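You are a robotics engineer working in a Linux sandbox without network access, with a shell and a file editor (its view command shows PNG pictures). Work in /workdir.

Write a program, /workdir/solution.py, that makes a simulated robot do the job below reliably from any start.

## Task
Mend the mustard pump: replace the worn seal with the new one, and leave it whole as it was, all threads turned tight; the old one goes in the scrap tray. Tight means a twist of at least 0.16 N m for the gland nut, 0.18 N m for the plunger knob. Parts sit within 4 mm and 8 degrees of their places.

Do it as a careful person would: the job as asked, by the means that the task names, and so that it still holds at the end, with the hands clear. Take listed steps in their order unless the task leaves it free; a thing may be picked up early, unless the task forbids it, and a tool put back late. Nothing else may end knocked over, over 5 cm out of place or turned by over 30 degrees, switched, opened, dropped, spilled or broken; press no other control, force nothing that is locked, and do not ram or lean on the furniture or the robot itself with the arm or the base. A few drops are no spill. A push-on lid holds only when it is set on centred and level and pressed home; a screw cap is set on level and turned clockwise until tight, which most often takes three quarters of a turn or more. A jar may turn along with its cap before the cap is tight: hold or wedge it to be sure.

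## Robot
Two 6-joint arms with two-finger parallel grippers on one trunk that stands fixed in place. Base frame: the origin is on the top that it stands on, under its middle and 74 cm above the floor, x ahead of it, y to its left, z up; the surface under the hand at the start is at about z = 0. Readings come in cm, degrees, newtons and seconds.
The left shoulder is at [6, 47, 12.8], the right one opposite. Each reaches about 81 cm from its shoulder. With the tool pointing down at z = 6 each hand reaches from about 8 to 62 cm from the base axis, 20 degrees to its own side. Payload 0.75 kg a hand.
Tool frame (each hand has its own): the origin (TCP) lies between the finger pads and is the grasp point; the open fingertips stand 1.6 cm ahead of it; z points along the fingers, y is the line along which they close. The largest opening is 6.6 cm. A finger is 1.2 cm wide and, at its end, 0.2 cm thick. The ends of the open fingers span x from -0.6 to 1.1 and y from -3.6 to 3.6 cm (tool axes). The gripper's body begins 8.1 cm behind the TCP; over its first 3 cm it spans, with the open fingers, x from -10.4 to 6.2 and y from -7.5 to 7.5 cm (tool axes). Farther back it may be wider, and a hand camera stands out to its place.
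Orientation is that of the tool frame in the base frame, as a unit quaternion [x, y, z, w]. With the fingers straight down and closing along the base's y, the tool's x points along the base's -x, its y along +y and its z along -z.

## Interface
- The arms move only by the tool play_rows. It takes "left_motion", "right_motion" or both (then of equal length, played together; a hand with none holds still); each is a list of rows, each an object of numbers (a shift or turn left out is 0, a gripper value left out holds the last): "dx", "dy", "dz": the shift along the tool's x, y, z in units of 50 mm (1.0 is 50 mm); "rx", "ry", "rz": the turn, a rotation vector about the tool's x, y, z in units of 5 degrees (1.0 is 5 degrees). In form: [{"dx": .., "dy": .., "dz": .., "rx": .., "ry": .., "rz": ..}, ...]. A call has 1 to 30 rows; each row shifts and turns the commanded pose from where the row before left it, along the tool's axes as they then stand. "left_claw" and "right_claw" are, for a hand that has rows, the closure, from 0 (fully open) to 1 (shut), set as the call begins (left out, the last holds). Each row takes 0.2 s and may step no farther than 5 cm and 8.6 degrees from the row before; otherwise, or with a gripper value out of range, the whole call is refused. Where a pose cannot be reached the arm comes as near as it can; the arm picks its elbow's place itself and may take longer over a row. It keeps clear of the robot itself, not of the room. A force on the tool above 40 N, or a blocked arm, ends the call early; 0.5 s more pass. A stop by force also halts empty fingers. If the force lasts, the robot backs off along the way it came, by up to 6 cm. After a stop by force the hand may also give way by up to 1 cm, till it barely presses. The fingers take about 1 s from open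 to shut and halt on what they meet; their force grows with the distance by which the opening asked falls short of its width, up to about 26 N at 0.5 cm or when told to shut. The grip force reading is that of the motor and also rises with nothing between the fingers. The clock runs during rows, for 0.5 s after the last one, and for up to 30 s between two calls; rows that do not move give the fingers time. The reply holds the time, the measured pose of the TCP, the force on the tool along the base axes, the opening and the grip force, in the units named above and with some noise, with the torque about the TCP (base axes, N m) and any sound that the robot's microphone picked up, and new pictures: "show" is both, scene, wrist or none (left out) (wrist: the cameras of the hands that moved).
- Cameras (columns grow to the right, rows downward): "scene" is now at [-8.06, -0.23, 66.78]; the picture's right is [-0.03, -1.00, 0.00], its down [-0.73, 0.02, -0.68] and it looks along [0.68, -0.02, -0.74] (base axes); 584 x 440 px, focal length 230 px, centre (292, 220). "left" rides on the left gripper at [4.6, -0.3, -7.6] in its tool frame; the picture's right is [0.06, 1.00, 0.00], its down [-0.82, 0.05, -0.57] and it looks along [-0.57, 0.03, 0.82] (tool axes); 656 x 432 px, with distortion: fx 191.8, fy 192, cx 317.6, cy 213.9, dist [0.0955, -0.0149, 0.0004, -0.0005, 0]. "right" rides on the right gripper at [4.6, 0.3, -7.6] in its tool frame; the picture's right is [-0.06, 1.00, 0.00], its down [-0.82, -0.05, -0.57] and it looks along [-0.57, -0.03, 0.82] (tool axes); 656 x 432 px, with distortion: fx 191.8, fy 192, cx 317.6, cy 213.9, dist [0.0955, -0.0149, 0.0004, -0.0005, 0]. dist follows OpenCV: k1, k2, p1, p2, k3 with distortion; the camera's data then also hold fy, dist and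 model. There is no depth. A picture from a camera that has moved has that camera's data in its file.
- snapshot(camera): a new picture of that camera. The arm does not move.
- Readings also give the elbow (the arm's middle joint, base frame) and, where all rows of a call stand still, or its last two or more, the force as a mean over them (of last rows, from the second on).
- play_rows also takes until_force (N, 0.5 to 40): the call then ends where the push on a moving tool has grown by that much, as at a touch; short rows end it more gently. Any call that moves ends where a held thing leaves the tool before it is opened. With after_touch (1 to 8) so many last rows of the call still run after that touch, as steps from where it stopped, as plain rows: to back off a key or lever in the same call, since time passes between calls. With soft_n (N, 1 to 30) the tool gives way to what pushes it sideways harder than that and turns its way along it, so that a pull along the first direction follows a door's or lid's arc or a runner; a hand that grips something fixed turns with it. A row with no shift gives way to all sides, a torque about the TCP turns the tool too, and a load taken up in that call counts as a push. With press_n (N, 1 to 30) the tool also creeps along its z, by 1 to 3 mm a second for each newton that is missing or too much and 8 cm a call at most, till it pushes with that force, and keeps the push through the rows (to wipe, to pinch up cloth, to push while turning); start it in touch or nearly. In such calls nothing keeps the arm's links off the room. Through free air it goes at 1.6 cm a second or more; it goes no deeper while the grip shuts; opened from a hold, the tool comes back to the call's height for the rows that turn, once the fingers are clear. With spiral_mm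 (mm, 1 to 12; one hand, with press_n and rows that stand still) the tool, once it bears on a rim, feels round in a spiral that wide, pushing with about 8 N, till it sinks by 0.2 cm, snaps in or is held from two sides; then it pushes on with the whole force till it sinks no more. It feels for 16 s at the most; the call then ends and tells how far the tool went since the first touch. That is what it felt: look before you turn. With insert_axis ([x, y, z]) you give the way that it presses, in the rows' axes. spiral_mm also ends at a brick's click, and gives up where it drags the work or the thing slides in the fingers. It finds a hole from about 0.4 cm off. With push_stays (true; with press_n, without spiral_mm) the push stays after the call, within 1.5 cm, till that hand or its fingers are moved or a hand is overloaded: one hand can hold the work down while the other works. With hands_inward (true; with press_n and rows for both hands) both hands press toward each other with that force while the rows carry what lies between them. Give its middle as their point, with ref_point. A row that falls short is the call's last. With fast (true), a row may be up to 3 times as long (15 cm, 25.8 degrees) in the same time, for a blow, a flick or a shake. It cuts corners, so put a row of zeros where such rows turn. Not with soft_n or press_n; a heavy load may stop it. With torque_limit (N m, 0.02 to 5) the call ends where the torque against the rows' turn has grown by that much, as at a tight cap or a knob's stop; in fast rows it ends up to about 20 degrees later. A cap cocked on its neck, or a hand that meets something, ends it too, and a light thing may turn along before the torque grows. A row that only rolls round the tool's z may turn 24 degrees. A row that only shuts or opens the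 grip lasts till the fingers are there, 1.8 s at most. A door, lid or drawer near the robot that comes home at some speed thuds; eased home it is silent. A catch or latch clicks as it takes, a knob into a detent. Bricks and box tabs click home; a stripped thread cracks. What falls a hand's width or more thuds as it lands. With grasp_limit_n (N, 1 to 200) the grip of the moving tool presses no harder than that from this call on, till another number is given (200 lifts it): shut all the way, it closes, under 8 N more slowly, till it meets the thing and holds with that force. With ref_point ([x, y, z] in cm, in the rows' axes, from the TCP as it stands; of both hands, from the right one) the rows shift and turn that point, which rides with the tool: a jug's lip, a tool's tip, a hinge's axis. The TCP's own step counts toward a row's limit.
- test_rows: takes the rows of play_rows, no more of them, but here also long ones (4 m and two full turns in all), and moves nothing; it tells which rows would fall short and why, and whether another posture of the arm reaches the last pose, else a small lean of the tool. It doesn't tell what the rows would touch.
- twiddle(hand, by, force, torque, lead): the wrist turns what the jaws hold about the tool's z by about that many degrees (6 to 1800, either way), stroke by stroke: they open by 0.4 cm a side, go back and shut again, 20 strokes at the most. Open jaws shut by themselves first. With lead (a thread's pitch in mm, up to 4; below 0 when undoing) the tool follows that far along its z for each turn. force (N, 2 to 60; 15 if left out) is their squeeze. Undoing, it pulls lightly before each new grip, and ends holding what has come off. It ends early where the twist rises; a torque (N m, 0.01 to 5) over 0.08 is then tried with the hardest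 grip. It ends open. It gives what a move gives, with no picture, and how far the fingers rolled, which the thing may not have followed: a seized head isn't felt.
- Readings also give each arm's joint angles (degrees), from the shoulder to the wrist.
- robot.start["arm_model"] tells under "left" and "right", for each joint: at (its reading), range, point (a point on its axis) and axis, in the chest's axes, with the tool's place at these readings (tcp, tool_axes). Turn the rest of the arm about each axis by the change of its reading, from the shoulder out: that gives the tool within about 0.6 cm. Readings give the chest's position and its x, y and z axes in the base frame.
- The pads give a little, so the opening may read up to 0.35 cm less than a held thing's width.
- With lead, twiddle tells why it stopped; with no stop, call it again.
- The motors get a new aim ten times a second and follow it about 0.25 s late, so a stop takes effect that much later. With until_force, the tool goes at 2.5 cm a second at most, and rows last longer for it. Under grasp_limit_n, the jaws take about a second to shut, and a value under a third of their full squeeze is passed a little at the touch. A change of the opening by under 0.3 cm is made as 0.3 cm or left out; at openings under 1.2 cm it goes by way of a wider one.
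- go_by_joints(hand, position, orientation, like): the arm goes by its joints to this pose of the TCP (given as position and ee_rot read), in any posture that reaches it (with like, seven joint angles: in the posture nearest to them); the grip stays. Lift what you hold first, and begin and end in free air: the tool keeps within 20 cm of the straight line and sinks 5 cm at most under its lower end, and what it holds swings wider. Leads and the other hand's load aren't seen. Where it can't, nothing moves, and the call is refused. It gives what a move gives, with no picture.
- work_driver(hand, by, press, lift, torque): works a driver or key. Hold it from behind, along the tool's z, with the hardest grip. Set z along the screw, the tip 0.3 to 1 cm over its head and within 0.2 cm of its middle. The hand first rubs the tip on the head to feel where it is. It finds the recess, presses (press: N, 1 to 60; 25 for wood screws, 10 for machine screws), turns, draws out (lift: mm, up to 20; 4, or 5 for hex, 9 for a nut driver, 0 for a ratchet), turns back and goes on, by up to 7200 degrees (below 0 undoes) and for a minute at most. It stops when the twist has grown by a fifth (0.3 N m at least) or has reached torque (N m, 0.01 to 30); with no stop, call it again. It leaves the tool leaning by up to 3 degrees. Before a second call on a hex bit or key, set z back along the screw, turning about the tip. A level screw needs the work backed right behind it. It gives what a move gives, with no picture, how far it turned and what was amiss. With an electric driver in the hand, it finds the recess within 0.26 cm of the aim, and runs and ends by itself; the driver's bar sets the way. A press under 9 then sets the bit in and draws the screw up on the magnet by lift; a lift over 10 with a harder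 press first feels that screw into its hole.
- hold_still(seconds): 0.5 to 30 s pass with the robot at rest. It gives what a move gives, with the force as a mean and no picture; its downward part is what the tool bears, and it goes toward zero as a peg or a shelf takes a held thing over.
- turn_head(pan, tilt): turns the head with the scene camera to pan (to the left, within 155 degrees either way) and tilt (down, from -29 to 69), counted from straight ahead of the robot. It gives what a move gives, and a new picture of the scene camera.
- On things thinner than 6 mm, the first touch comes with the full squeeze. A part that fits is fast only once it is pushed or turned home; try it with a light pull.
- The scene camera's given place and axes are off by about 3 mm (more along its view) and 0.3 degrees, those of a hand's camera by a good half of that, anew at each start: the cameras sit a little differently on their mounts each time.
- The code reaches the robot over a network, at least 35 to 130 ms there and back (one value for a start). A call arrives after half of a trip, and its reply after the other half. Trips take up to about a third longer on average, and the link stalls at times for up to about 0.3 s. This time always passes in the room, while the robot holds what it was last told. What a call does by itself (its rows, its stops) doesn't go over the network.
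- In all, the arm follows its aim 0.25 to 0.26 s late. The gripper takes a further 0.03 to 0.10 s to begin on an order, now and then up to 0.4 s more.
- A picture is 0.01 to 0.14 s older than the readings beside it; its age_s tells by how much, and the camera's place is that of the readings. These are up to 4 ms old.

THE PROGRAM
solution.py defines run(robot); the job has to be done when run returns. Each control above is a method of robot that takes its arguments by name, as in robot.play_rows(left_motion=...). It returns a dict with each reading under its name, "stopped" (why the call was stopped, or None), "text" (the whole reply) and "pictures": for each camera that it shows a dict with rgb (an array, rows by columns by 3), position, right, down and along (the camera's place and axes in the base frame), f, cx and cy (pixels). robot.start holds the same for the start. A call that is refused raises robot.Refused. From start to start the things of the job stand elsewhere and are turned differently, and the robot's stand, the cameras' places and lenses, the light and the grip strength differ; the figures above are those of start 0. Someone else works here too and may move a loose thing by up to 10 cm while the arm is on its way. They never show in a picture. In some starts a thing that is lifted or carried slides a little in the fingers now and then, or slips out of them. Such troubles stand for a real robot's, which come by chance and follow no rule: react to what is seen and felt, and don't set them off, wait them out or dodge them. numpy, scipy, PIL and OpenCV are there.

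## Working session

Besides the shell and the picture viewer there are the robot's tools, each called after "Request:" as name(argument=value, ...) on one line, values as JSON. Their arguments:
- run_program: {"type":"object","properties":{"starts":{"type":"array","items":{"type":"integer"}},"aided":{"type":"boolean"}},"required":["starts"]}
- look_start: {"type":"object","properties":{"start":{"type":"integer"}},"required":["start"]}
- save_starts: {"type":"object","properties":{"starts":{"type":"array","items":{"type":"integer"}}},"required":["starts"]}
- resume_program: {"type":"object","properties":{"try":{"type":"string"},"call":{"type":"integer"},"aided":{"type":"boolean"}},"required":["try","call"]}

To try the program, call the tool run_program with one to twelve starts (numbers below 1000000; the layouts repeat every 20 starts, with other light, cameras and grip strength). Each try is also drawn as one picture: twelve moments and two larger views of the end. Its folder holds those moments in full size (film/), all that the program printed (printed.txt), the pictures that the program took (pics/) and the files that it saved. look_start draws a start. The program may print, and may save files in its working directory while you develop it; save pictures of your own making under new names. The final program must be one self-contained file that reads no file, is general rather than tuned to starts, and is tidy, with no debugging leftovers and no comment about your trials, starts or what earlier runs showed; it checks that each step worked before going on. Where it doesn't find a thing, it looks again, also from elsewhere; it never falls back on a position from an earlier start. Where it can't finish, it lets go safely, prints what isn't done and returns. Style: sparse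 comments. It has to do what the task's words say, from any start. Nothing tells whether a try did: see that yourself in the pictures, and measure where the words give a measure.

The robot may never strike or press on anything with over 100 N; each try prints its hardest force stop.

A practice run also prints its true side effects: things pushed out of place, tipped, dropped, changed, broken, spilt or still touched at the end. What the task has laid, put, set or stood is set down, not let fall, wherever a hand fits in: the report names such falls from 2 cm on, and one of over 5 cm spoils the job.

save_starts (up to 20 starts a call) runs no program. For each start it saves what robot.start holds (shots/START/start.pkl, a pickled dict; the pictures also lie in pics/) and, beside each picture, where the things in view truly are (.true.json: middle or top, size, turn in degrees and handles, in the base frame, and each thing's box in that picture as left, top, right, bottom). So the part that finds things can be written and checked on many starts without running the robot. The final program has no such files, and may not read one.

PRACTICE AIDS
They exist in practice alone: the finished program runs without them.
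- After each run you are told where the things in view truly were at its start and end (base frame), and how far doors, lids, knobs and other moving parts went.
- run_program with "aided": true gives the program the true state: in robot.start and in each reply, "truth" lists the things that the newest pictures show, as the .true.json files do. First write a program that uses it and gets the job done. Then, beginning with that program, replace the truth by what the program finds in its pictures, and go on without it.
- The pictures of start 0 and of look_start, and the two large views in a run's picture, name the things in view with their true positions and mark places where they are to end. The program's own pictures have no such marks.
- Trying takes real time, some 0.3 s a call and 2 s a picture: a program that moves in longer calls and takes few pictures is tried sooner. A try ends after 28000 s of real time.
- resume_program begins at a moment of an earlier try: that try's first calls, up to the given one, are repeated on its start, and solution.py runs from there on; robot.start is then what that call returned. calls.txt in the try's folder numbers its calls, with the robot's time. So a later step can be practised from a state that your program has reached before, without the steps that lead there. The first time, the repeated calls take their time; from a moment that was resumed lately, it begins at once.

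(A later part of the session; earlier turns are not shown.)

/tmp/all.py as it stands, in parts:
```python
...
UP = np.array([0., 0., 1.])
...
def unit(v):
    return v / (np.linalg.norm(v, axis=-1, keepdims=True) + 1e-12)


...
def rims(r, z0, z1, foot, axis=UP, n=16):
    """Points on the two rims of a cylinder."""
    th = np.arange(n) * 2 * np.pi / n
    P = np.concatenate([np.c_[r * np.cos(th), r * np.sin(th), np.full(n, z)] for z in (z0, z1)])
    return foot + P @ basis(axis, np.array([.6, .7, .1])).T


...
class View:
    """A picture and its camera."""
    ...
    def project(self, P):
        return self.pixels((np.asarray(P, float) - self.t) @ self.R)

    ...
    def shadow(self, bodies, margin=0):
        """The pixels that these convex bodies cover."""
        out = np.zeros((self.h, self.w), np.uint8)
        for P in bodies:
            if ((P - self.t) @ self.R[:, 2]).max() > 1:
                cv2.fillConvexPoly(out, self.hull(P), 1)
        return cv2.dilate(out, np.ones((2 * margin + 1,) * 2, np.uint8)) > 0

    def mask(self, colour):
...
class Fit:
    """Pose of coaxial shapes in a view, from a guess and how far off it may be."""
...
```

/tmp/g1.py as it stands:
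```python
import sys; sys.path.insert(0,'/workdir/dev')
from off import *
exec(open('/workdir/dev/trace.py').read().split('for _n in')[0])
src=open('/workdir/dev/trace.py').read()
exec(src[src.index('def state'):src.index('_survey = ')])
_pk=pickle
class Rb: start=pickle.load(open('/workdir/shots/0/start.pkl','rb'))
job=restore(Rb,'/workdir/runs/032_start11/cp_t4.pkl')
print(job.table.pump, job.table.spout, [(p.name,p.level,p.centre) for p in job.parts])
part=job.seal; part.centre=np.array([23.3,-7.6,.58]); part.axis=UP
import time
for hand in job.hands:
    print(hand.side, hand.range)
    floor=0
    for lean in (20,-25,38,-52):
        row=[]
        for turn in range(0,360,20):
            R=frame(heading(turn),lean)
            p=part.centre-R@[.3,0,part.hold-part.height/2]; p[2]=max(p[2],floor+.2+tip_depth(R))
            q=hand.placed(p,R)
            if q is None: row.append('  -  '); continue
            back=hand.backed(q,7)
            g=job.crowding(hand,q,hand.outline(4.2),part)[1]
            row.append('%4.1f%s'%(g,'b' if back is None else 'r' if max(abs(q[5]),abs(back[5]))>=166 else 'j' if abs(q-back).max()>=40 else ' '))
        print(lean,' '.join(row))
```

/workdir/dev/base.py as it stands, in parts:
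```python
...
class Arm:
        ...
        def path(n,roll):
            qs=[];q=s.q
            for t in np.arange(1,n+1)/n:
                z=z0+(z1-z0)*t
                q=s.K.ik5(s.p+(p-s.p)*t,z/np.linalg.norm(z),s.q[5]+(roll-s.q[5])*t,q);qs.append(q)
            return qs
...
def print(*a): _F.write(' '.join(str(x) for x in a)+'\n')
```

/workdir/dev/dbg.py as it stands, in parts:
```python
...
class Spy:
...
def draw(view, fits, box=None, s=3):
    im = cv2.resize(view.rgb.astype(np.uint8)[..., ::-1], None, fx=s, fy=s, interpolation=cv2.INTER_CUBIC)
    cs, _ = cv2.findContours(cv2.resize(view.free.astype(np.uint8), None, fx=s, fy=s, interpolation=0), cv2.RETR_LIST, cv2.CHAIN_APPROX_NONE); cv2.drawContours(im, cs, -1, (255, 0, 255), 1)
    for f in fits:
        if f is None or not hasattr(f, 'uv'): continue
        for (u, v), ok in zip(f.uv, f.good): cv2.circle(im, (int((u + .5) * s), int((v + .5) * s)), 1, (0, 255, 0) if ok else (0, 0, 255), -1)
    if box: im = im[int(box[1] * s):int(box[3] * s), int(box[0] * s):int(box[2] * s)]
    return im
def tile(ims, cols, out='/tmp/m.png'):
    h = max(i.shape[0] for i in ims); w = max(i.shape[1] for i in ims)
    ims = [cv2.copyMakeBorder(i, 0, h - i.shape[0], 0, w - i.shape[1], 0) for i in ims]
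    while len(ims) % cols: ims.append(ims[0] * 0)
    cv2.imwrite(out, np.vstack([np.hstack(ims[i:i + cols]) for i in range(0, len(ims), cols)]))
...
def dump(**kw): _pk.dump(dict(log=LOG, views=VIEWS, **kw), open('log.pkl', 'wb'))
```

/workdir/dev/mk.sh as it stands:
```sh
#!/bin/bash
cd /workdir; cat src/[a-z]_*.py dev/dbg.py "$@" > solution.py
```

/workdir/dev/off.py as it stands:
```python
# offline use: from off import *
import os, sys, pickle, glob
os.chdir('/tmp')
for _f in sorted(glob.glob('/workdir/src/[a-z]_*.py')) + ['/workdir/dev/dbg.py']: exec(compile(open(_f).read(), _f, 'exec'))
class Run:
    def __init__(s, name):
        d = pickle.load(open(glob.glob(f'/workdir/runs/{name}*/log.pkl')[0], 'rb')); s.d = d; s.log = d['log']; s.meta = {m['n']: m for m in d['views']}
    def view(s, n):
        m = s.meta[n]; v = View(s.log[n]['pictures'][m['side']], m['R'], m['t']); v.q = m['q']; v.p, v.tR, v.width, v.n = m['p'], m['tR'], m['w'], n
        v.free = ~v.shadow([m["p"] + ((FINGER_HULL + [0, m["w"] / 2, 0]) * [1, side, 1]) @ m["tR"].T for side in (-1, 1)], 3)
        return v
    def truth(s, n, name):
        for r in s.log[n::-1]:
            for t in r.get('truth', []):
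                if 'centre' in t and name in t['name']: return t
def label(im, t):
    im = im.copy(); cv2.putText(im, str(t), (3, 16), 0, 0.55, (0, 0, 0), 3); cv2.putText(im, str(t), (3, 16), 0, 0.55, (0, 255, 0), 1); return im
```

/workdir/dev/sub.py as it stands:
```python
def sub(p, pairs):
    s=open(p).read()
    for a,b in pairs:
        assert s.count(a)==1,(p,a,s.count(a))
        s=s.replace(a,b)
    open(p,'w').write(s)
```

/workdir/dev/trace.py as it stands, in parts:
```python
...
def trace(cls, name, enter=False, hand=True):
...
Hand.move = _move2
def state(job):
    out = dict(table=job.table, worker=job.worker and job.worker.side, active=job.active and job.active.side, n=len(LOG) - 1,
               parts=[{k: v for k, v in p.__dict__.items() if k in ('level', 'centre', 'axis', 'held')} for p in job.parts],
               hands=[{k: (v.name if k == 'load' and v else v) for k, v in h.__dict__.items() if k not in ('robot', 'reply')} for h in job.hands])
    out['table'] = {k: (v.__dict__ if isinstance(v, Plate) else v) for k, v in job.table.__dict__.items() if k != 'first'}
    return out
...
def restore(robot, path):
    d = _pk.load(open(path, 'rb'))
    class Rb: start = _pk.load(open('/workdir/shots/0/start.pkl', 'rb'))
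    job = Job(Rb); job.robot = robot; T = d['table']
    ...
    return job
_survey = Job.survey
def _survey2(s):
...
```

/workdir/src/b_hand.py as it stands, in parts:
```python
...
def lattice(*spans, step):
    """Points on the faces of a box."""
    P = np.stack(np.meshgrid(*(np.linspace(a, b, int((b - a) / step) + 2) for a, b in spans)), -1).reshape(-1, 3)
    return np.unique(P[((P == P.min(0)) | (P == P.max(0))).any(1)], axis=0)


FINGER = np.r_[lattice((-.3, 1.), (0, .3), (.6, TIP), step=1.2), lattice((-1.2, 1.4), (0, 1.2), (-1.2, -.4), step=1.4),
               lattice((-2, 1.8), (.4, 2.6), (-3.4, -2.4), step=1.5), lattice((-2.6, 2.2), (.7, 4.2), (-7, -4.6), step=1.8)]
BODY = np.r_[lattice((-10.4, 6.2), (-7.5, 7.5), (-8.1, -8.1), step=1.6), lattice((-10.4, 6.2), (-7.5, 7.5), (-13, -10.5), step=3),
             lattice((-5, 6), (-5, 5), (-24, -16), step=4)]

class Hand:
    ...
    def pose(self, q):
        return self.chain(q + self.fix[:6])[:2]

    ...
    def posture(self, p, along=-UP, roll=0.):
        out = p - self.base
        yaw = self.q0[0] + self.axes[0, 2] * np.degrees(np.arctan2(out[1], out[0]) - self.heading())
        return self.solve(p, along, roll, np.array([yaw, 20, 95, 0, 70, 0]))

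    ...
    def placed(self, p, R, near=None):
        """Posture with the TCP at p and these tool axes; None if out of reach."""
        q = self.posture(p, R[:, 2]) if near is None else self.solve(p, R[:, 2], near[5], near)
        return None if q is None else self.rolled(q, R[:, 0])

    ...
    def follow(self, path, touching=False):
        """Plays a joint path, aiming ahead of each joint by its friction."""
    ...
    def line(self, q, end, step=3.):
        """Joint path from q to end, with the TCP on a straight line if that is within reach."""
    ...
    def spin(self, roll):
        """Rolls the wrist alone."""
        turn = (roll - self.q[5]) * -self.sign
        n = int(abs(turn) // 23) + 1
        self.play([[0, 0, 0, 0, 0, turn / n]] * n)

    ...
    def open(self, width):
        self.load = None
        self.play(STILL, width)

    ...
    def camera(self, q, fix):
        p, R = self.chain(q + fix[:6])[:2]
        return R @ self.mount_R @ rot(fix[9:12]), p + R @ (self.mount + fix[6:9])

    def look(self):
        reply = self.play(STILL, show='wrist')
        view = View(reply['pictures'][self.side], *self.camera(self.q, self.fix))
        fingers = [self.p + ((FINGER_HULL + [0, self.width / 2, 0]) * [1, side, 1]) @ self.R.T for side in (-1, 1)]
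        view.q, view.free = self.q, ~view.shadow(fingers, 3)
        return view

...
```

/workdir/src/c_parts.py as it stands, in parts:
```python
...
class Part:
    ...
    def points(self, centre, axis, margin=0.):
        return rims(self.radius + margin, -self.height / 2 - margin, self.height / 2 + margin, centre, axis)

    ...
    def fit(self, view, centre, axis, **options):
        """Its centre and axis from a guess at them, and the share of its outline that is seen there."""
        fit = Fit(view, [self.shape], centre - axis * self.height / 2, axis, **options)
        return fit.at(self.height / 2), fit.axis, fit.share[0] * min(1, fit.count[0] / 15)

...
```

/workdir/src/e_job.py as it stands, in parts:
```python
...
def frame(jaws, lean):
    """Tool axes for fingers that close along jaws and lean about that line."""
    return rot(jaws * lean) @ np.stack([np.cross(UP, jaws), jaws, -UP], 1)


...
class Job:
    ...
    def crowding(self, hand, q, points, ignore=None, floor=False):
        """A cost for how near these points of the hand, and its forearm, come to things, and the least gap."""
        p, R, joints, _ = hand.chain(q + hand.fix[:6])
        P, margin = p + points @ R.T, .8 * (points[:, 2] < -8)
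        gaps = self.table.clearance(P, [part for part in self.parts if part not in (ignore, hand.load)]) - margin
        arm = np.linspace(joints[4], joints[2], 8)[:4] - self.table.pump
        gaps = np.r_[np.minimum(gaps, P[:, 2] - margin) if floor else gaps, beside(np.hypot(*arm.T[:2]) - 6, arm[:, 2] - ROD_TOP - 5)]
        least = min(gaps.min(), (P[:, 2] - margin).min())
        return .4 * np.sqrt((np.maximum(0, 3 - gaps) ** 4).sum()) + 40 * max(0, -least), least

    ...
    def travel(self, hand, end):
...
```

View /workdir/runs/031_start11/film.png

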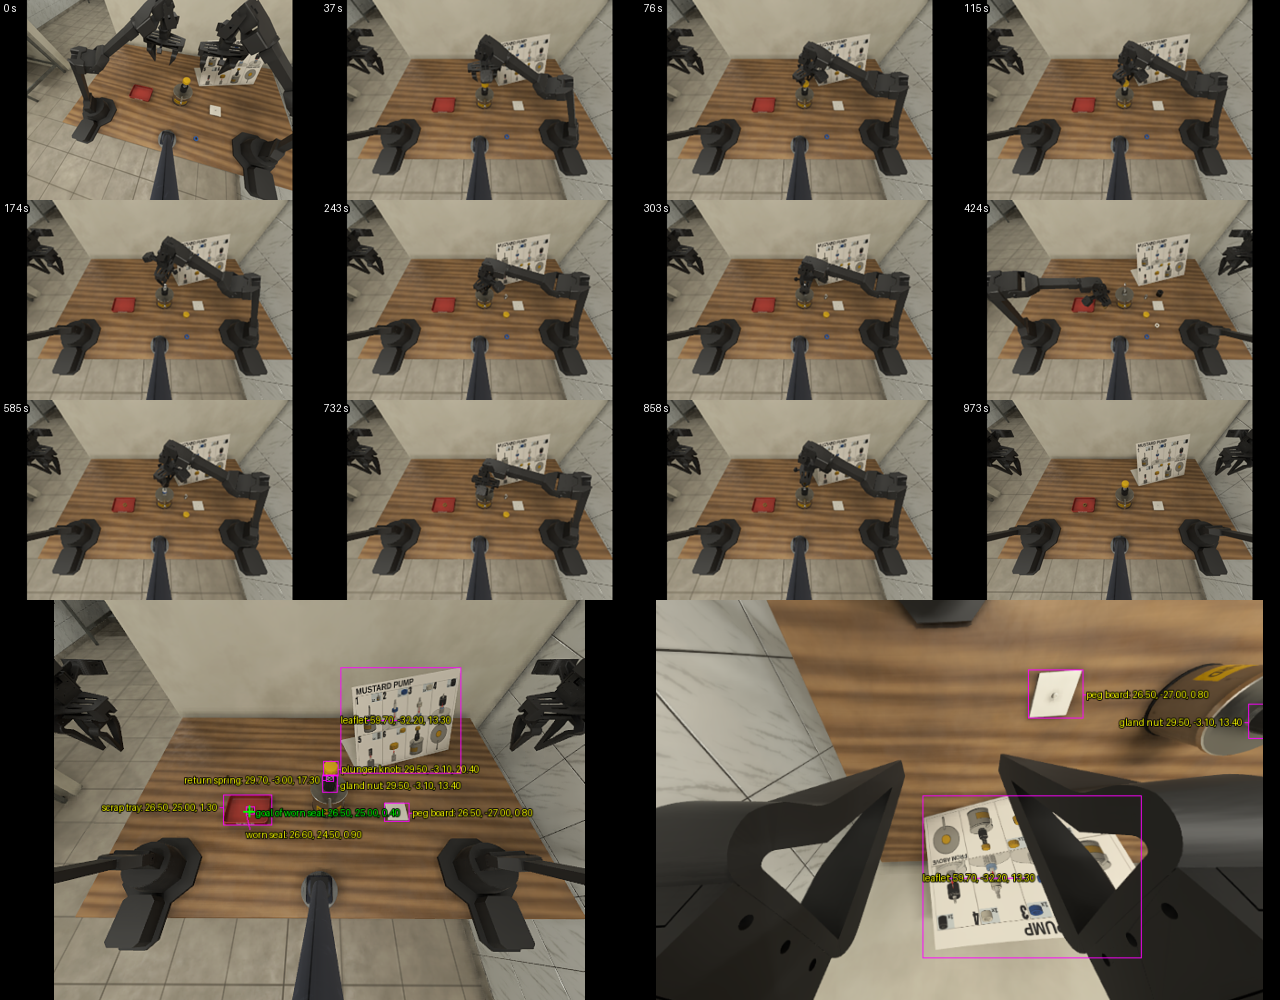

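```bash
cd /workdir && cat > dev/y7.py <<'EOF'
CP = '/workdir/runs/031_start11/cp_1.pkl'
def plan(job):
    L, Rh = job.hands
    qr = Rh.posture(np.array([24., -16, 26]))
    R = frame(unit(np.array([-1., 0, 0])), -55)
    if R[1, 2] > 0: R = frame(unit(np.array([1., 0, 0])), -55)
    ql = L.placed(np.array([24., 3, 33]), R)
    return qr, ql
def run(robot):
    import traceback
    robot = Spy(robot); job = restore(robot, CP); L, Rh = job.hands
    out = []
    try:
        qr, ql = plan(job)
        job.travel(Rh, qr); L.follow(L.line(L.q, ql))
        Rh.open(4.2)
        for roll in range(-165, 166, 30):
            Rh.spin(roll); v = L.look(); out.append((v.n, Rh.p, Rh.R, Rh.width))
    except Exception: print(traceback.format_exc())
    finally: dump(out=out)
EOF
cat > /tmp/job0.py <<'EOF'
import sys; sys.path.insert(0,'/workdir/dev')
from off import *
_src=open('/workdir/dev/trace.py').read()
exec(_src[_src.index('def state'):_src.index('_survey = ')])
_pk=pickle
class Rb: start=pickle.load(open('/workdir/shots/0/start.pkl','rb'))
EOF
cat > /tmp/g2.py <<'EOF'
exec(open('/tmp/job0.py').read()); exec(open('/workdir/dev/y7.py').read())
job=restore(Rb,CP); qr,ql=plan(job); print(qr,ql); L=job.hands[0]
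print(L.camera(ql,L.fix), L.pose(ql))
EOF
python /tmp/g2.py; dev/mk.sh dev/trace.py dev/y7.py
```

```text
[58.99  0.   83.65  2.05 96.8   0.  ] [ 55.51  -5.4   92.93  40.79  49.44 -41.27]
(array([[ 1.  ,  0.05,  0.03],
       [ 0.03,  0.01, -1.  ],
       [-0.05,  1.  ,  0.  ]]), array([23.75, 11.68, 33.36])) (array([24.,  3., 33.]), array([[-0.  ,  1.  , -0.  ],
       [ 0.57, -0.  , -0.82],
       [-0.82, -0.  , -0.57]]))
```

```bash
cd /workdir && sed -i 's/\[24., -16, 26\]/[17., -19, 14]/; s/\[24., 3, 33\]/[17., -2, 31]/' dev/y7.py && python /tmp/g2.py; dev/mk.sh dev/trace.py dev/y7.py
```

```text
[ 67.68  -8.36 116.31   2.05  72.5    0.  ] [ 69.96  -2.69  93.69  29.27  38.97 -25.76]
(array([[ 1.  ,  0.05,  0.03],
       [ 0.03,  0.01, -1.  ],
       [-0.05,  1.  ,  0.  ]]), array([16.75,  6.68, 31.36])) (array([17., -2., 31.]), array([[-0.  ,  1.  , -0.  ],
       [ 0.57, -0.  , -0.82],
       [-0.82, -0.  , -0.57]]))
```

Request:
resume_program(try="031_start11", call=20)

```text
start 11: the program ran to its end; ended at 85 s after 27 calls; force stops 0; side effects: none; picture: runs/033_start11/film.png
truly, at the start (base frame, cm): new seal middle [5.2, -16.3, 0.5], turned 119.0 degrees; return spring middle [29.5, -3.0, 17.3], turned -90.0 degrees; gland nut middle [29.5, -3.0, 13.4], turned -90.0 degrees; plunger knob middle [29.5, -3.0, 20.4], turned -90.0 degrees; scrap tray top [26.5, 25.0, 0.4], turned -90.0 degrees; mustard pump middle [27.3, -3.0, 10.4], turned -90.0 degrees; scrap tray middle [26.5, 25.0, 1.3], turned -90.0 degrees; peg board middle [26.5, -27.0, 0.8], turned -90.0 degrees
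truly, at the end (base frame, cm): new seal middle [5.2, -16.3, 0.5], turned 119.0 degrees; return spring middle [29.5, -3.0, 17.3], turned -90.0 degrees; gland nut middle [29.5, -3.0, 13.4], turned -90.0 degrees; plunger knob middle [29.5, -3.0, 20.4], turned -90.0 degrees; scrap tray top [26.5, 25.0, 0.4], turned -90.0 degrees; peg board middle [26.5, -27.0, 0.8], turned -90.0 degrees; mustard pump middle [27.3, -3.0, 10.4], turned -90.0 degrees; scrap tray middle [26.5, 25.0, 1.3], turned -90.0 degrees; leaflet middle [59.7, -32.2, 13.3], turned -73.0 degrees
```

```bash
cd /workdir && cat > /tmp/g3.py <<'EOF'
import sys; sys.path.insert(0,'/workdir/dev')
from off import *
r=Run('033'); ims=[]
for n,p,R,w in r.d['out']:
    v=r.view(n); S=2
    im=cv2.resize(np.clip(255*(v.rgb/255)**.6,0,255).astype(np.uint8)[...,::-1],None,fx=S,fy=S,interpolation=cv2.INTER_CUBIC)
    for z,c in ((-8.1,(0,0,255)),(-11.1,(0,255,0))):
        P=np.array([[-10.4,-7.5,z],[6.2,-7.5,z],[6.2,7.5,z],[-10.4,7.5,z]])
        cv2.polylines(im,[(v.project(p+P@R.T)*S).astype(np.int32)],True,c,1)
    cv2.circle(im,tuple((v.project(p)*S).astype(int)),3,(0,255,255),-1)
    cv2.circle(im,tuple((v.project(p+R@[4.6,.3,-7.6])*S).astype(int)),3,(255,0,255),-1)
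    ims.append(label(cv2.flip(im[10*S:270*S,210*S:430*S],-1),n))
tile(ims,4)
EOF
python /tmp/g3.py
```

```text
(no output)
```

View /tmp/m.png

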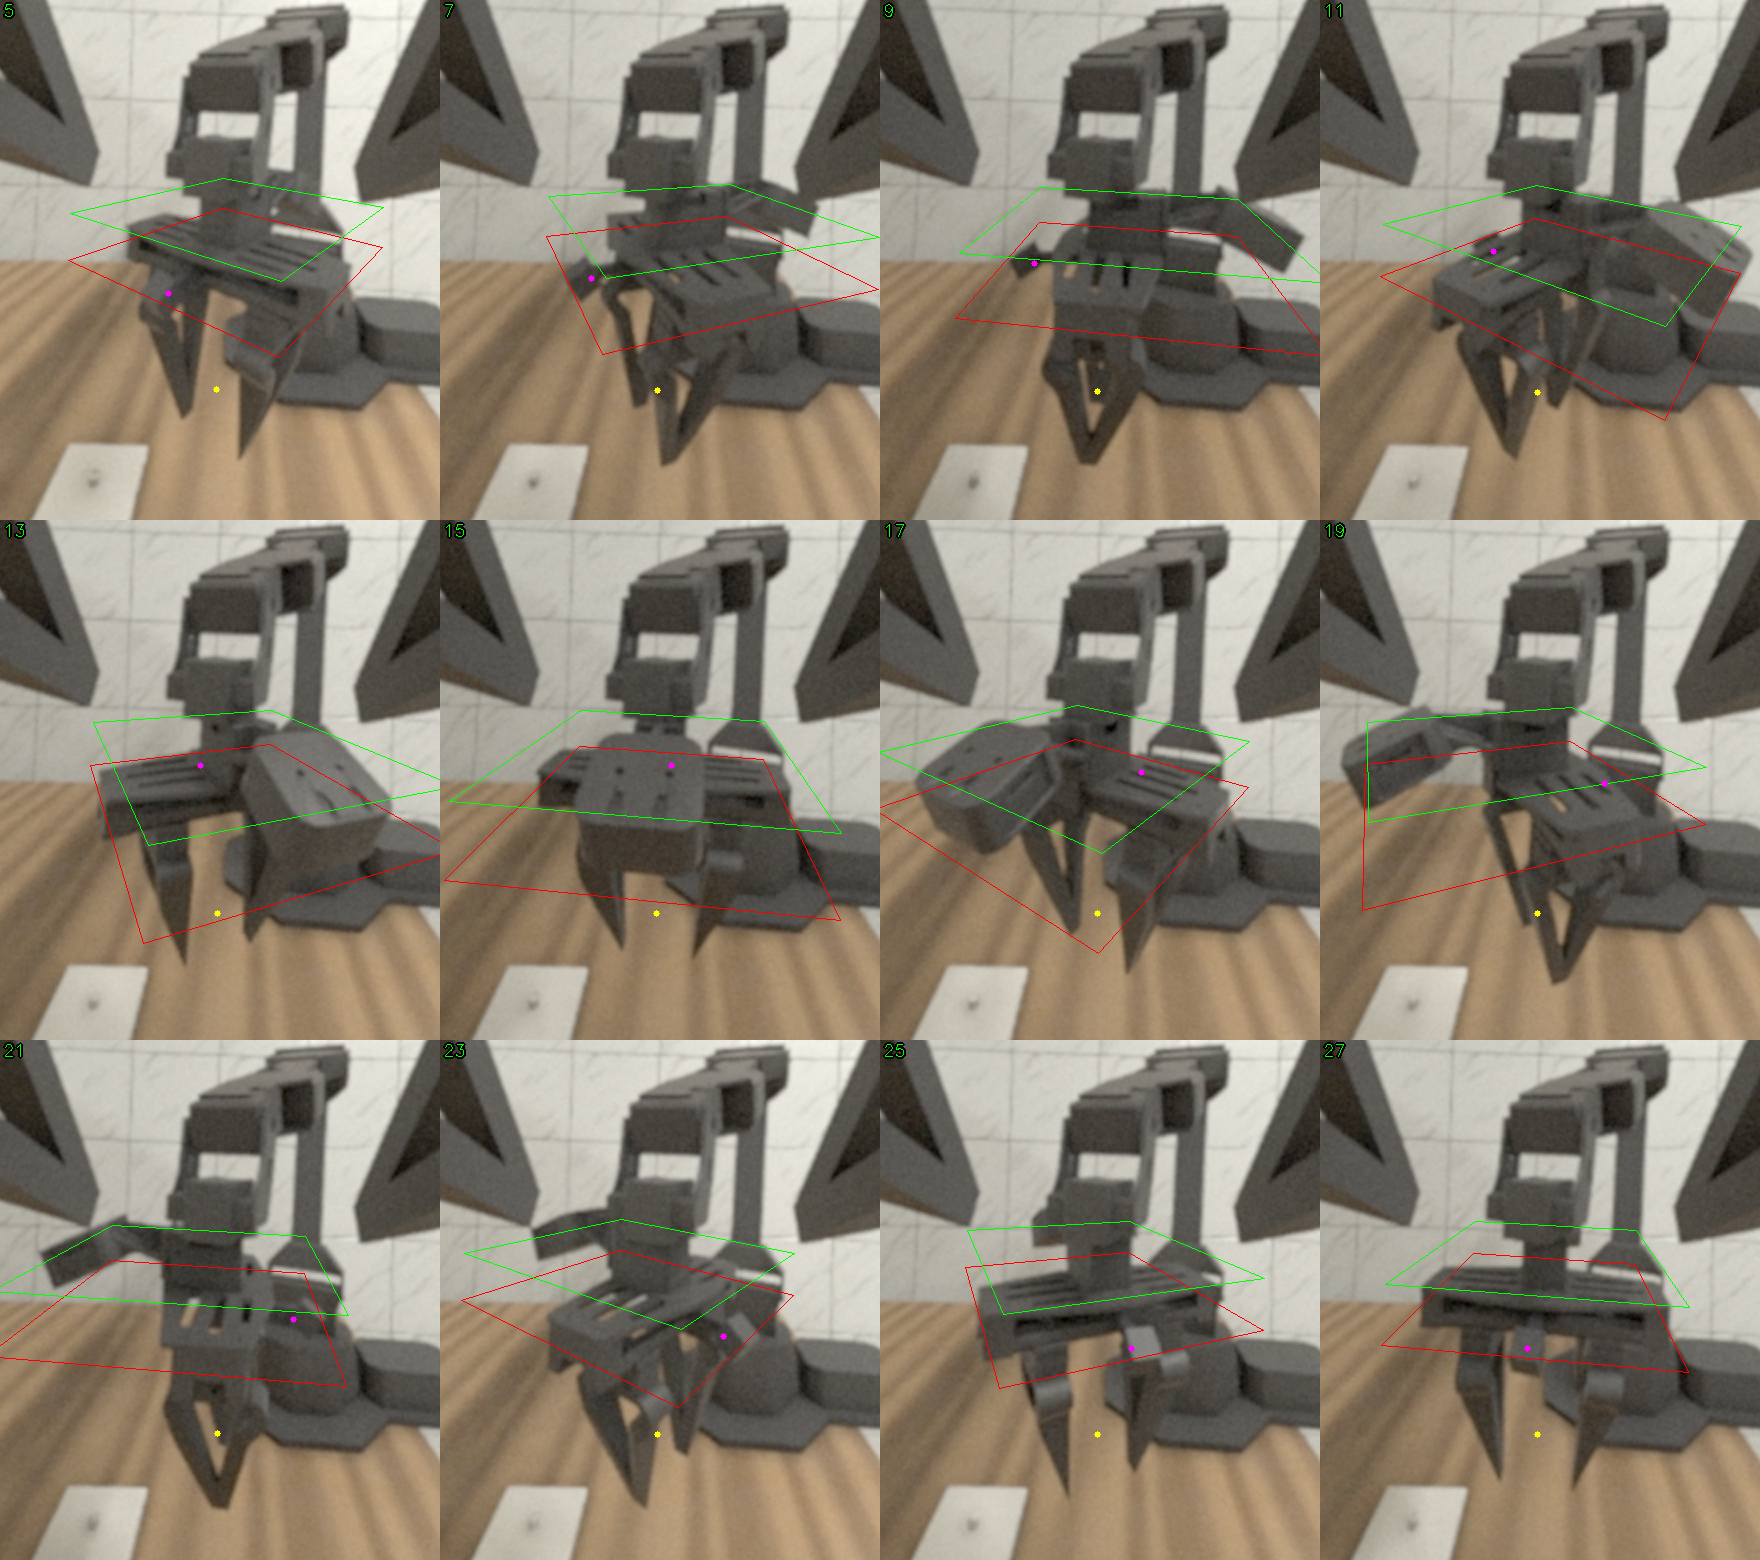

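```bash
cd /workdir && cat > /tmp/g3.py <<'EOF'
import sys; sys.path.insert(0,'/workdir/dev')
from off import *
r=Run('033'); ims=[]
boxes=[((-2.7,2.7),(-7.5,7.5),(-9.6,-6.8)),((2.7,6.2),(-1.2,1.2),(-9,-6.4)),((-10.5,-6.5),(-2.7,2.7),(-13.5,-9.5)),((-6.5,-2.5),(-2.7,2.7),(-13.7,-10.8)),((-3,3),(-3,3),(-22,-9.6))]
for n,p,R,w in [r.d['out'][i] for i in (0,2,3,5,8,11)]:
    v=r.view(n); S=3
    im=cv2.resize(np.clip(255*(v.rgb/255)**.6,0,255).astype(np.uint8)[...,::-1],None,fx=S,fy=S,interpolation=cv2.INTER_CUBIC)
    for b in boxes:
        P=lattice(*b,step=100)
        cv2.polylines(im,[cv2.convexHull(((v.project(p+P@R.T)+.5)*S).astype(np.int32))],True,(0,255,0),1)
    F=FINGER+[0,w/2,0]
    for uv in v.project(p+np.r_[F,F*[1,-1,1]]@R.T): cv2.circle(im,tuple(((uv+.5)*S).astype(int)),1,(0,0,255),-1)
    ims.append(label(cv2.flip(im[20*S:230*S,220*S:420*S],-1),n))
tile(ims,3)
EOF
python /tmp/g3.py
```

```text
(no output)
```

View /tmp/m.png

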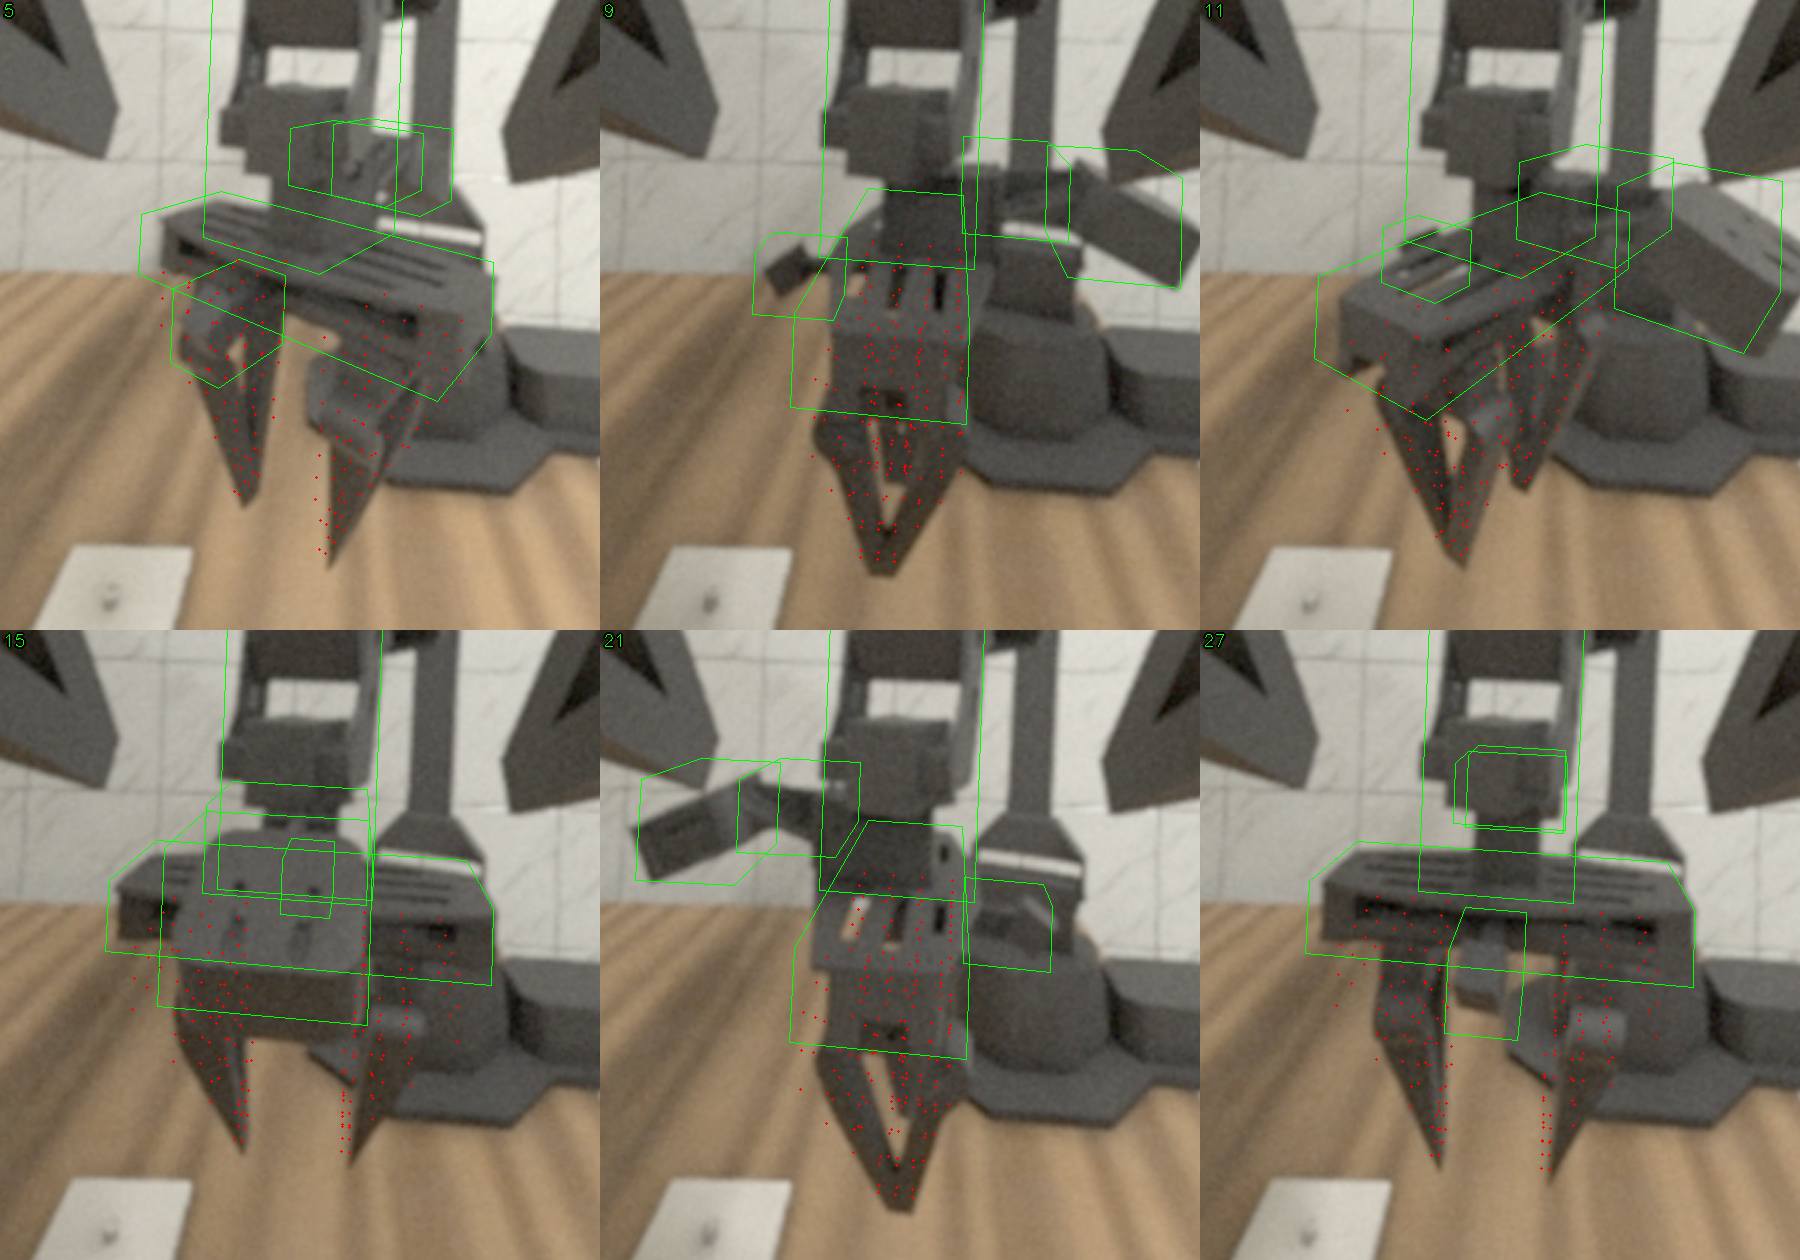

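```bash
cd /workdir && python - <<'EOF'
import sys; sys.path.insert(0,'dev')
from sub import sub
sub('src/b_hand.py',[('''lattice((-2.6, 2.2), (.7, 4.2), (-7, -4.6), step=1.8)]
BODY = np.r_[lattice((-10.4, 6.2), (-7.5, 7.5), (-8.1, -8.1), step=1.6), lattice((-10.4, 6.2), (-7.5, 7.5), (-13, -10.5), step=3),
             lattice((-5, 6), (-5, 5), (-24, -16), step=4)]''','''lattice((-2.3, 2.2), (.4, 2.7), (-5.8, -4.4), step=1.6)]
BODY = np.r_[lattice((-2.4, 2.4), (-7.5, 7.5), (-9.4, -7), step=1.7), lattice((3.5, 6.2), (-1.2, 1.2), (-9, -7.2), step=1.9),
             lattice((-11.2, -7.5), (-2.7, 2.7), (-13, -9.3), step=1.9), lattice((-6, -4), (-2.7, 2.7), (-13, -10.6), step=2.5),
             lattice((-3.2, 3.2), (-3.2, 3.2), (-22, -12), step=3.4)]''')])
sub('src/e_job.py',[(".8 * (points[:, 2] < -8)",".6 * (points[:, 2] < -6)")])
EOF
python /tmp/g1.py; cat > /tmp/g4.py <<'EOF'
exec(open('/tmp/job0.py').read())
print(len(FINGER),len(BODY))
r=Run('032'); job=restore(Rb,'/workdir/runs/032_start11/cp_t7.pkl'); part=job.nut
ims=[]
for n,near in ((435,[33.07,-1.32,12.3]),(439,[32.62,-.48,12.58]),(450,[32.72,-1.07,12.58]),(454,[32.04,-.21,12.53])):
    v=r.view(n); near=np.array(near)
    patch = v.mask(part.colour) & v.shadow([rims(part.radius + 2, -2, 2, near)])
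    for axis in (UP,-UP):
      for c0,search in ((np.array([31.95,-.1,12.4]),4),(near,12),(near,30)):
        c,a,sh=part.fit(v,c0,axis,shift=np.array([.6,.6,.1]),tilt=.5,search=search)
        body=v.shadow([part.points(c,a)])&v.free
        print(n,axis[2],search,c,'share %.2f ov %.2f'%(sh,(body&patch).sum()/((body|patch).sum()+1)))
    f=Fit(v,[part.shape],np.array([31.95,-.1,10.4]),UP,shift=np.array([.6,.6,.1]),tilt=.5,search=4)
    u,w=v.project(near).astype(int)
    v2=View(r.log[n]['pictures'][r.meta[n]['side']],v.R,v.t); v2.rgb=v.rgb.copy(); v2.free=v.free
    ims.append(draw(v,[f],(u-70,w-70,u+70,w+70)))
    v2.rgb[v.mask('black')]=[0,0,255]; ims.append(draw(v2,[],(u-70,w-70,u+70,w+70)))
tile(ims,4)
EOF
python /tmp/g4.py
```

```text
[29.68 -2.93  0.  ] [-1.  0.  0.] [('worn seal', None, array([26.74, 25.05,  0.85])), ('new seal', None, None), ('bush', None, array([ 28.5 , -17.6 ,   0.51])), ('gland nut', None, array([ 34.71, -30.91,   2.01])), ('spring', None, array([  2.91, -70.3 ,   1.95])), ('plunger knob', None, array([ 13.54, -12.74,   1.39]))]
left [[-175.  175.]
 [-104.   70.]
 [   2.  178.]
 [-175.  175.]
 [  10.  126.]
 [-175.  175.]]
20   -     -     -     -     -   -4.9b -5.1  -4.1  -3.9  -4.4  -3.3r -2.8  -2.0  -1.2  -0.6  -1.1b   -     -  
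-25 -4.3  -3.3  -2.8  -2.3  -1.1  -0.6  -1.0b   -     -     -     -     -     -     -   -5.2b -5.0  -5.0  -3.9 
38   -     -     -     -     -     -   -5.4  -5.4  -5.6  -4.4  -3.4  -2.5  -1.2  -1.0  -0.4    -     -     -  
-52 -4.4    -   -2.2  -3.1  -2.9  -0.7    -     -     -     -     -     -     -     -     -   -6.6  -5.9  -5.5 
right [[-175.  175.]
 [-104.   70.]
 [   2.  178.]
 [-175.  175.]
 [  10.  126.]
 [-175.  175.]]
20 -1.1  -2.4  -2.9  -3.6  -4.6  -3.8  -5.1  -4.1  -3.9  -4.4  -3.4  -2.8  -2.0  -1.2  -0.6  -1.1  -0.3  -0.3r
-25 -4.3  -3.4  -2.8  -2.3  -1.1  -0.6  -1.0   0.1   0.1  -1.5  -2.6  -2.9  -3.5  -4.4  -4.2  -5.0  -5.0  -4.3r
38 -0.4  -1.6  -2.7  -3.7  -5.1  -5.4  -5.4  -5.4b -5.6b -4.4b -3.4  -2.5  -1.2  -1.0  -0.4   0.1   0.1    -  
-52   -   -3.1b -2.2  -3.1  -2.9  -0.7  -2.1   0.1   0.2r -0.3  -1.2  -2.6  -3.8  -5.2  -5.7  -6.6b   -     -  
72 206
435 1.0 4 [32.09  0.27 12.49] share 0.65 ov 0.56
435 1.0 12 [32.63 -0.55 12.31] share 0.29 ov 0.65
435 1.0 30 [32.31 -0.1  12.36] share 0.43 ov 0.66
435 -1.0 4 [32.09  0.27 12.49] share 0.65 ov 0.56
435 -1.0 12 [32.63 -0.55 12.31] share 0.29 ov 0.65
435 -1.0 30 [32.31 -0.1  12.36] share 0.43 ov 0.66
439 1.0 4 [31.99 -0.21 12.46] share 0.59 ov 0.50
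439 1.0 12 [32.05 -0.22 12.6 ] share 0.59 ov 0.50
439 1.0 30 [32.05 -0.22 12.6 ] share 0.59 ov 0.50
439 -1.0 4 [31.99 -0.21 12.46] share 0.59 ov 0.50
439 -1.0 12 [32.05 -0.22 12.6 ] share 0.59 ov 0.50
439 -1.0 30 [32.05 -0.22 12.6 ] share 0.59 ov 0.50
450 1.0 4 [32.05 -0.21 12.61] share 0.89 ov 0.63
450 1.0 12 [32.06 -0.2  12.71] share 0.86 ov 0.64
450 1.0 30 [32.06 -0.2  12.71] share 0.86 ov 0.64
450 -1.0 4 [32.05 -0.21 12.61] share 0.89 ov 0.63
450 -1.0 12 [32.06 -0.2  12.71] share 0.86 ov 0.64
450 -1.0 30 [32.06 -0.2  12.71] share 0.86 ov 0.64
454 1.0 4 [32.02  0.31 12.4 ] share 0.85 ov 0.59
454 1.0 12 [32.04  0.32 12.46] share 0.86 ov 0.59
454 1.0 30 [32.04  0.32 12.46] share 0.86 ov 0.59
454 -1.0 4 [32.02  0.31 12.4 ] share 0.85 ov 0.59
454 -1.0 12 [32.04  0.32 12.46] share 0.88 ov 0.59
454 -1.0 30 [32.04  0.32 12.46] share 0.88 ov 0.59
```

View /tmp/m.png

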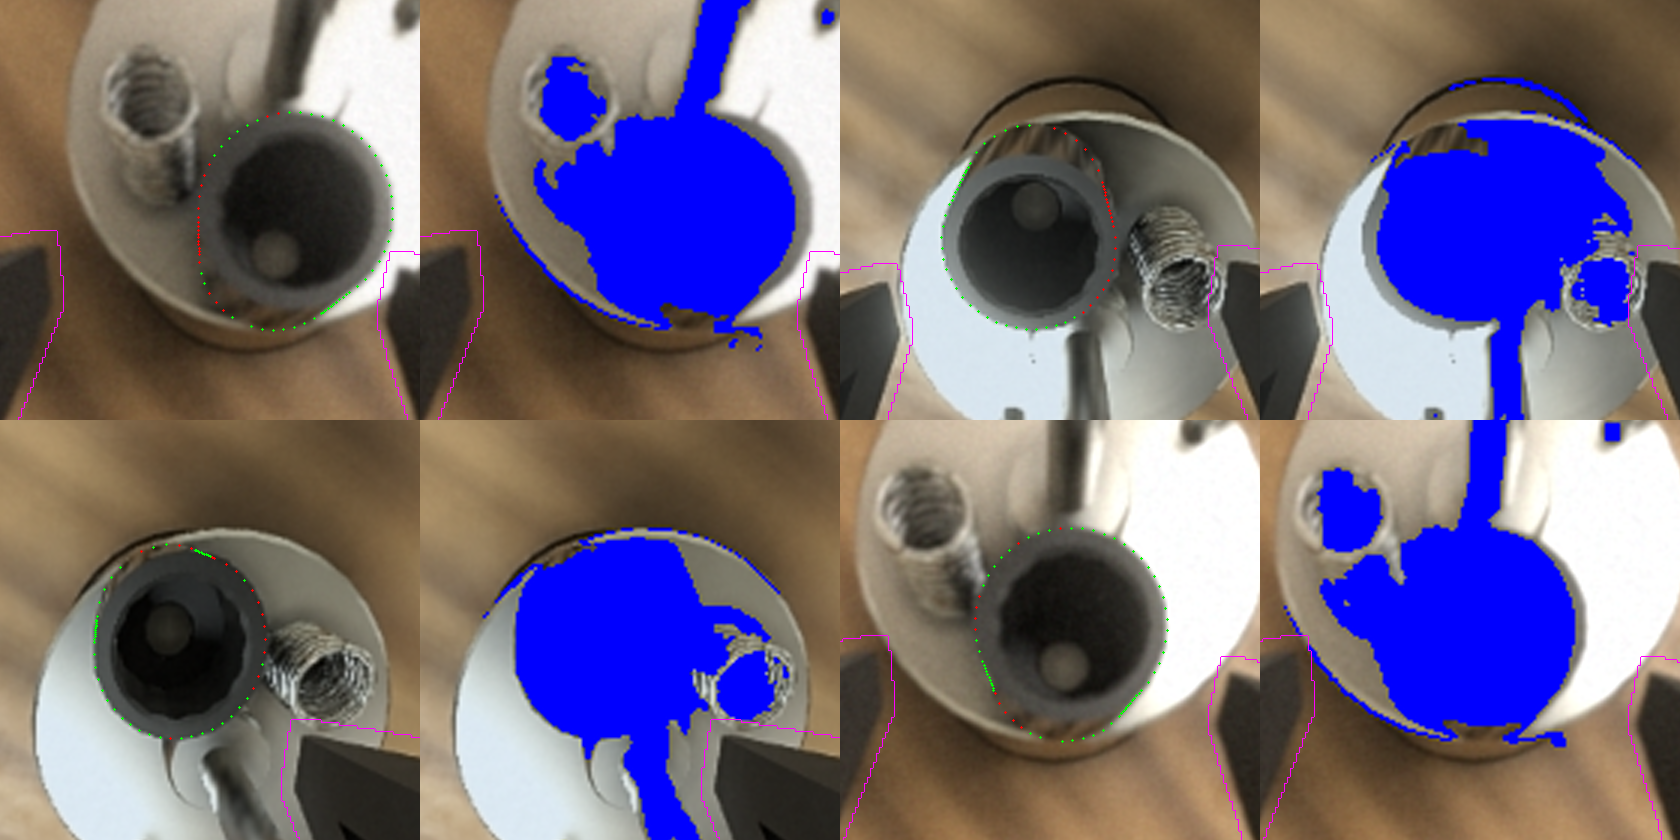

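```bash
cd /workdir/runs && grep -l "slipped\|leaves\|left the" */dbg.txt */printed.txt 2>/dev/null; for d in 0{22,23,24,25,26,27,28,29,30,31}*; do grep -H -B3 -A1 -m2 "   ! .*\(left the\|slip\|lost\|leav\)" $d/dbg.txt | cut -c1-330; done
```

```text
011_start0/dbg.txt
013_start3/dbg.txt
017_start3/dbg.txt
028_start3/dbg.txt
031_start0/dbg.txt
031_start5/dbg.txt
028_start3/printed.txt
031_start0/printed.txt
031_start5/printed.txt
028_start3/dbg.txt-  261 touch to [23.8  -8.05 20.31] err [-0.07  0.09  0.85] Fz 8.5
028_start3/dbg.txt-  263 touch to [23.81 -8.04 20.31] err [0.05 0.22 0.23] Fz 6.0
028_start3/dbg.txt-  264 touch to [23.81 -8.06 18.83] err [0.02 0.17 1.66] Fz 13.7
028_start3/dbg.txt:   ! 266 play_rows stopped in row 4 (right hand): the held thing left the tool; the commanded pose is now the measured one stopped in row 4 (right hand): the held thing left the tool; the commanded pose is now the measured one
028_start3/dbg.txt- !! put_on: the right arm was stopped: stopped in row 4 (right hand): the held thing left the tool; the commanded pose is now the measured one
031_start0/dbg.txt-  96 t186 close_on([29.57 -3.31 17.25], [0. 0. 1.], 10) ->  [held [0.05 0.   0.63] 0] T[29.5, -3.0, 17.4]/0/-90.0 p [29.61 -3.27 17.88] r 0 w 2.1 Fz 2.8 Tz -0.01
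031_start0/dbg.txt- > set_down (right, [20])
031_start0/dbg.txt-  97 t188 stance([20]) -> [ 39.08  19.54 104.37  -1.08  56.2  -22.86] [held [0.05 0.   0.63] 0] T[29.5, -2.8, 21.6]/0/-78.0
031_start0/dbg.txt:   ! 98 play_rows stopped in row 4 (right hand): the held thing left the tool; the commanded pose is now the measured one stopped in row 4 (right hand): the held thing left the tool; the commanded pose is now the measured one
031_start0/dbg.txt- !! set_down: the spring slipped from the fingers
031_start5/dbg.txt-  89 t177 see_pump(view89) -> Fit([29.09 -7.68 -0.04] tilt [-0.39  0.15] lv [10.4 11.5] share [0.92 0.97]) [lv 15.30] T[29.5, -8.0, 17.3]/0/-90.0
031_start5/dbg.txt-  91 t179 see_pump(view91) -> Fit([29.06 -7.7  -0.05] tilt [-0.42  0.13] lv [10.4 11.5] share [0.9 1. ]) [lv 15.30] T[29.5, -8.0, 17.3]/0/-90.0
031_start5/dbg.txt-  94 t184 close_on([28.96 -7.67 17.25], [0. 0. 1.], 10) ->  [held [-0.01 -0.    0.64] 0] T[29.4, -8.0, 17.3]/0/-87.0 p [28.89 -7.64 17.89] r -1 w 2.07 Fz 2.2 Tz -0.01
031_start5/dbg.txt:   ! 95 play_rows stopped in row 9 (right hand): the held thing left the tool; the commanded pose is now the measured one stopped in row 9 (right hand): the held thing left the tool; the commanded pose is now the measured one
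031_start5/dbg.txt- !! take_off: the spring slipped from the fingers
```

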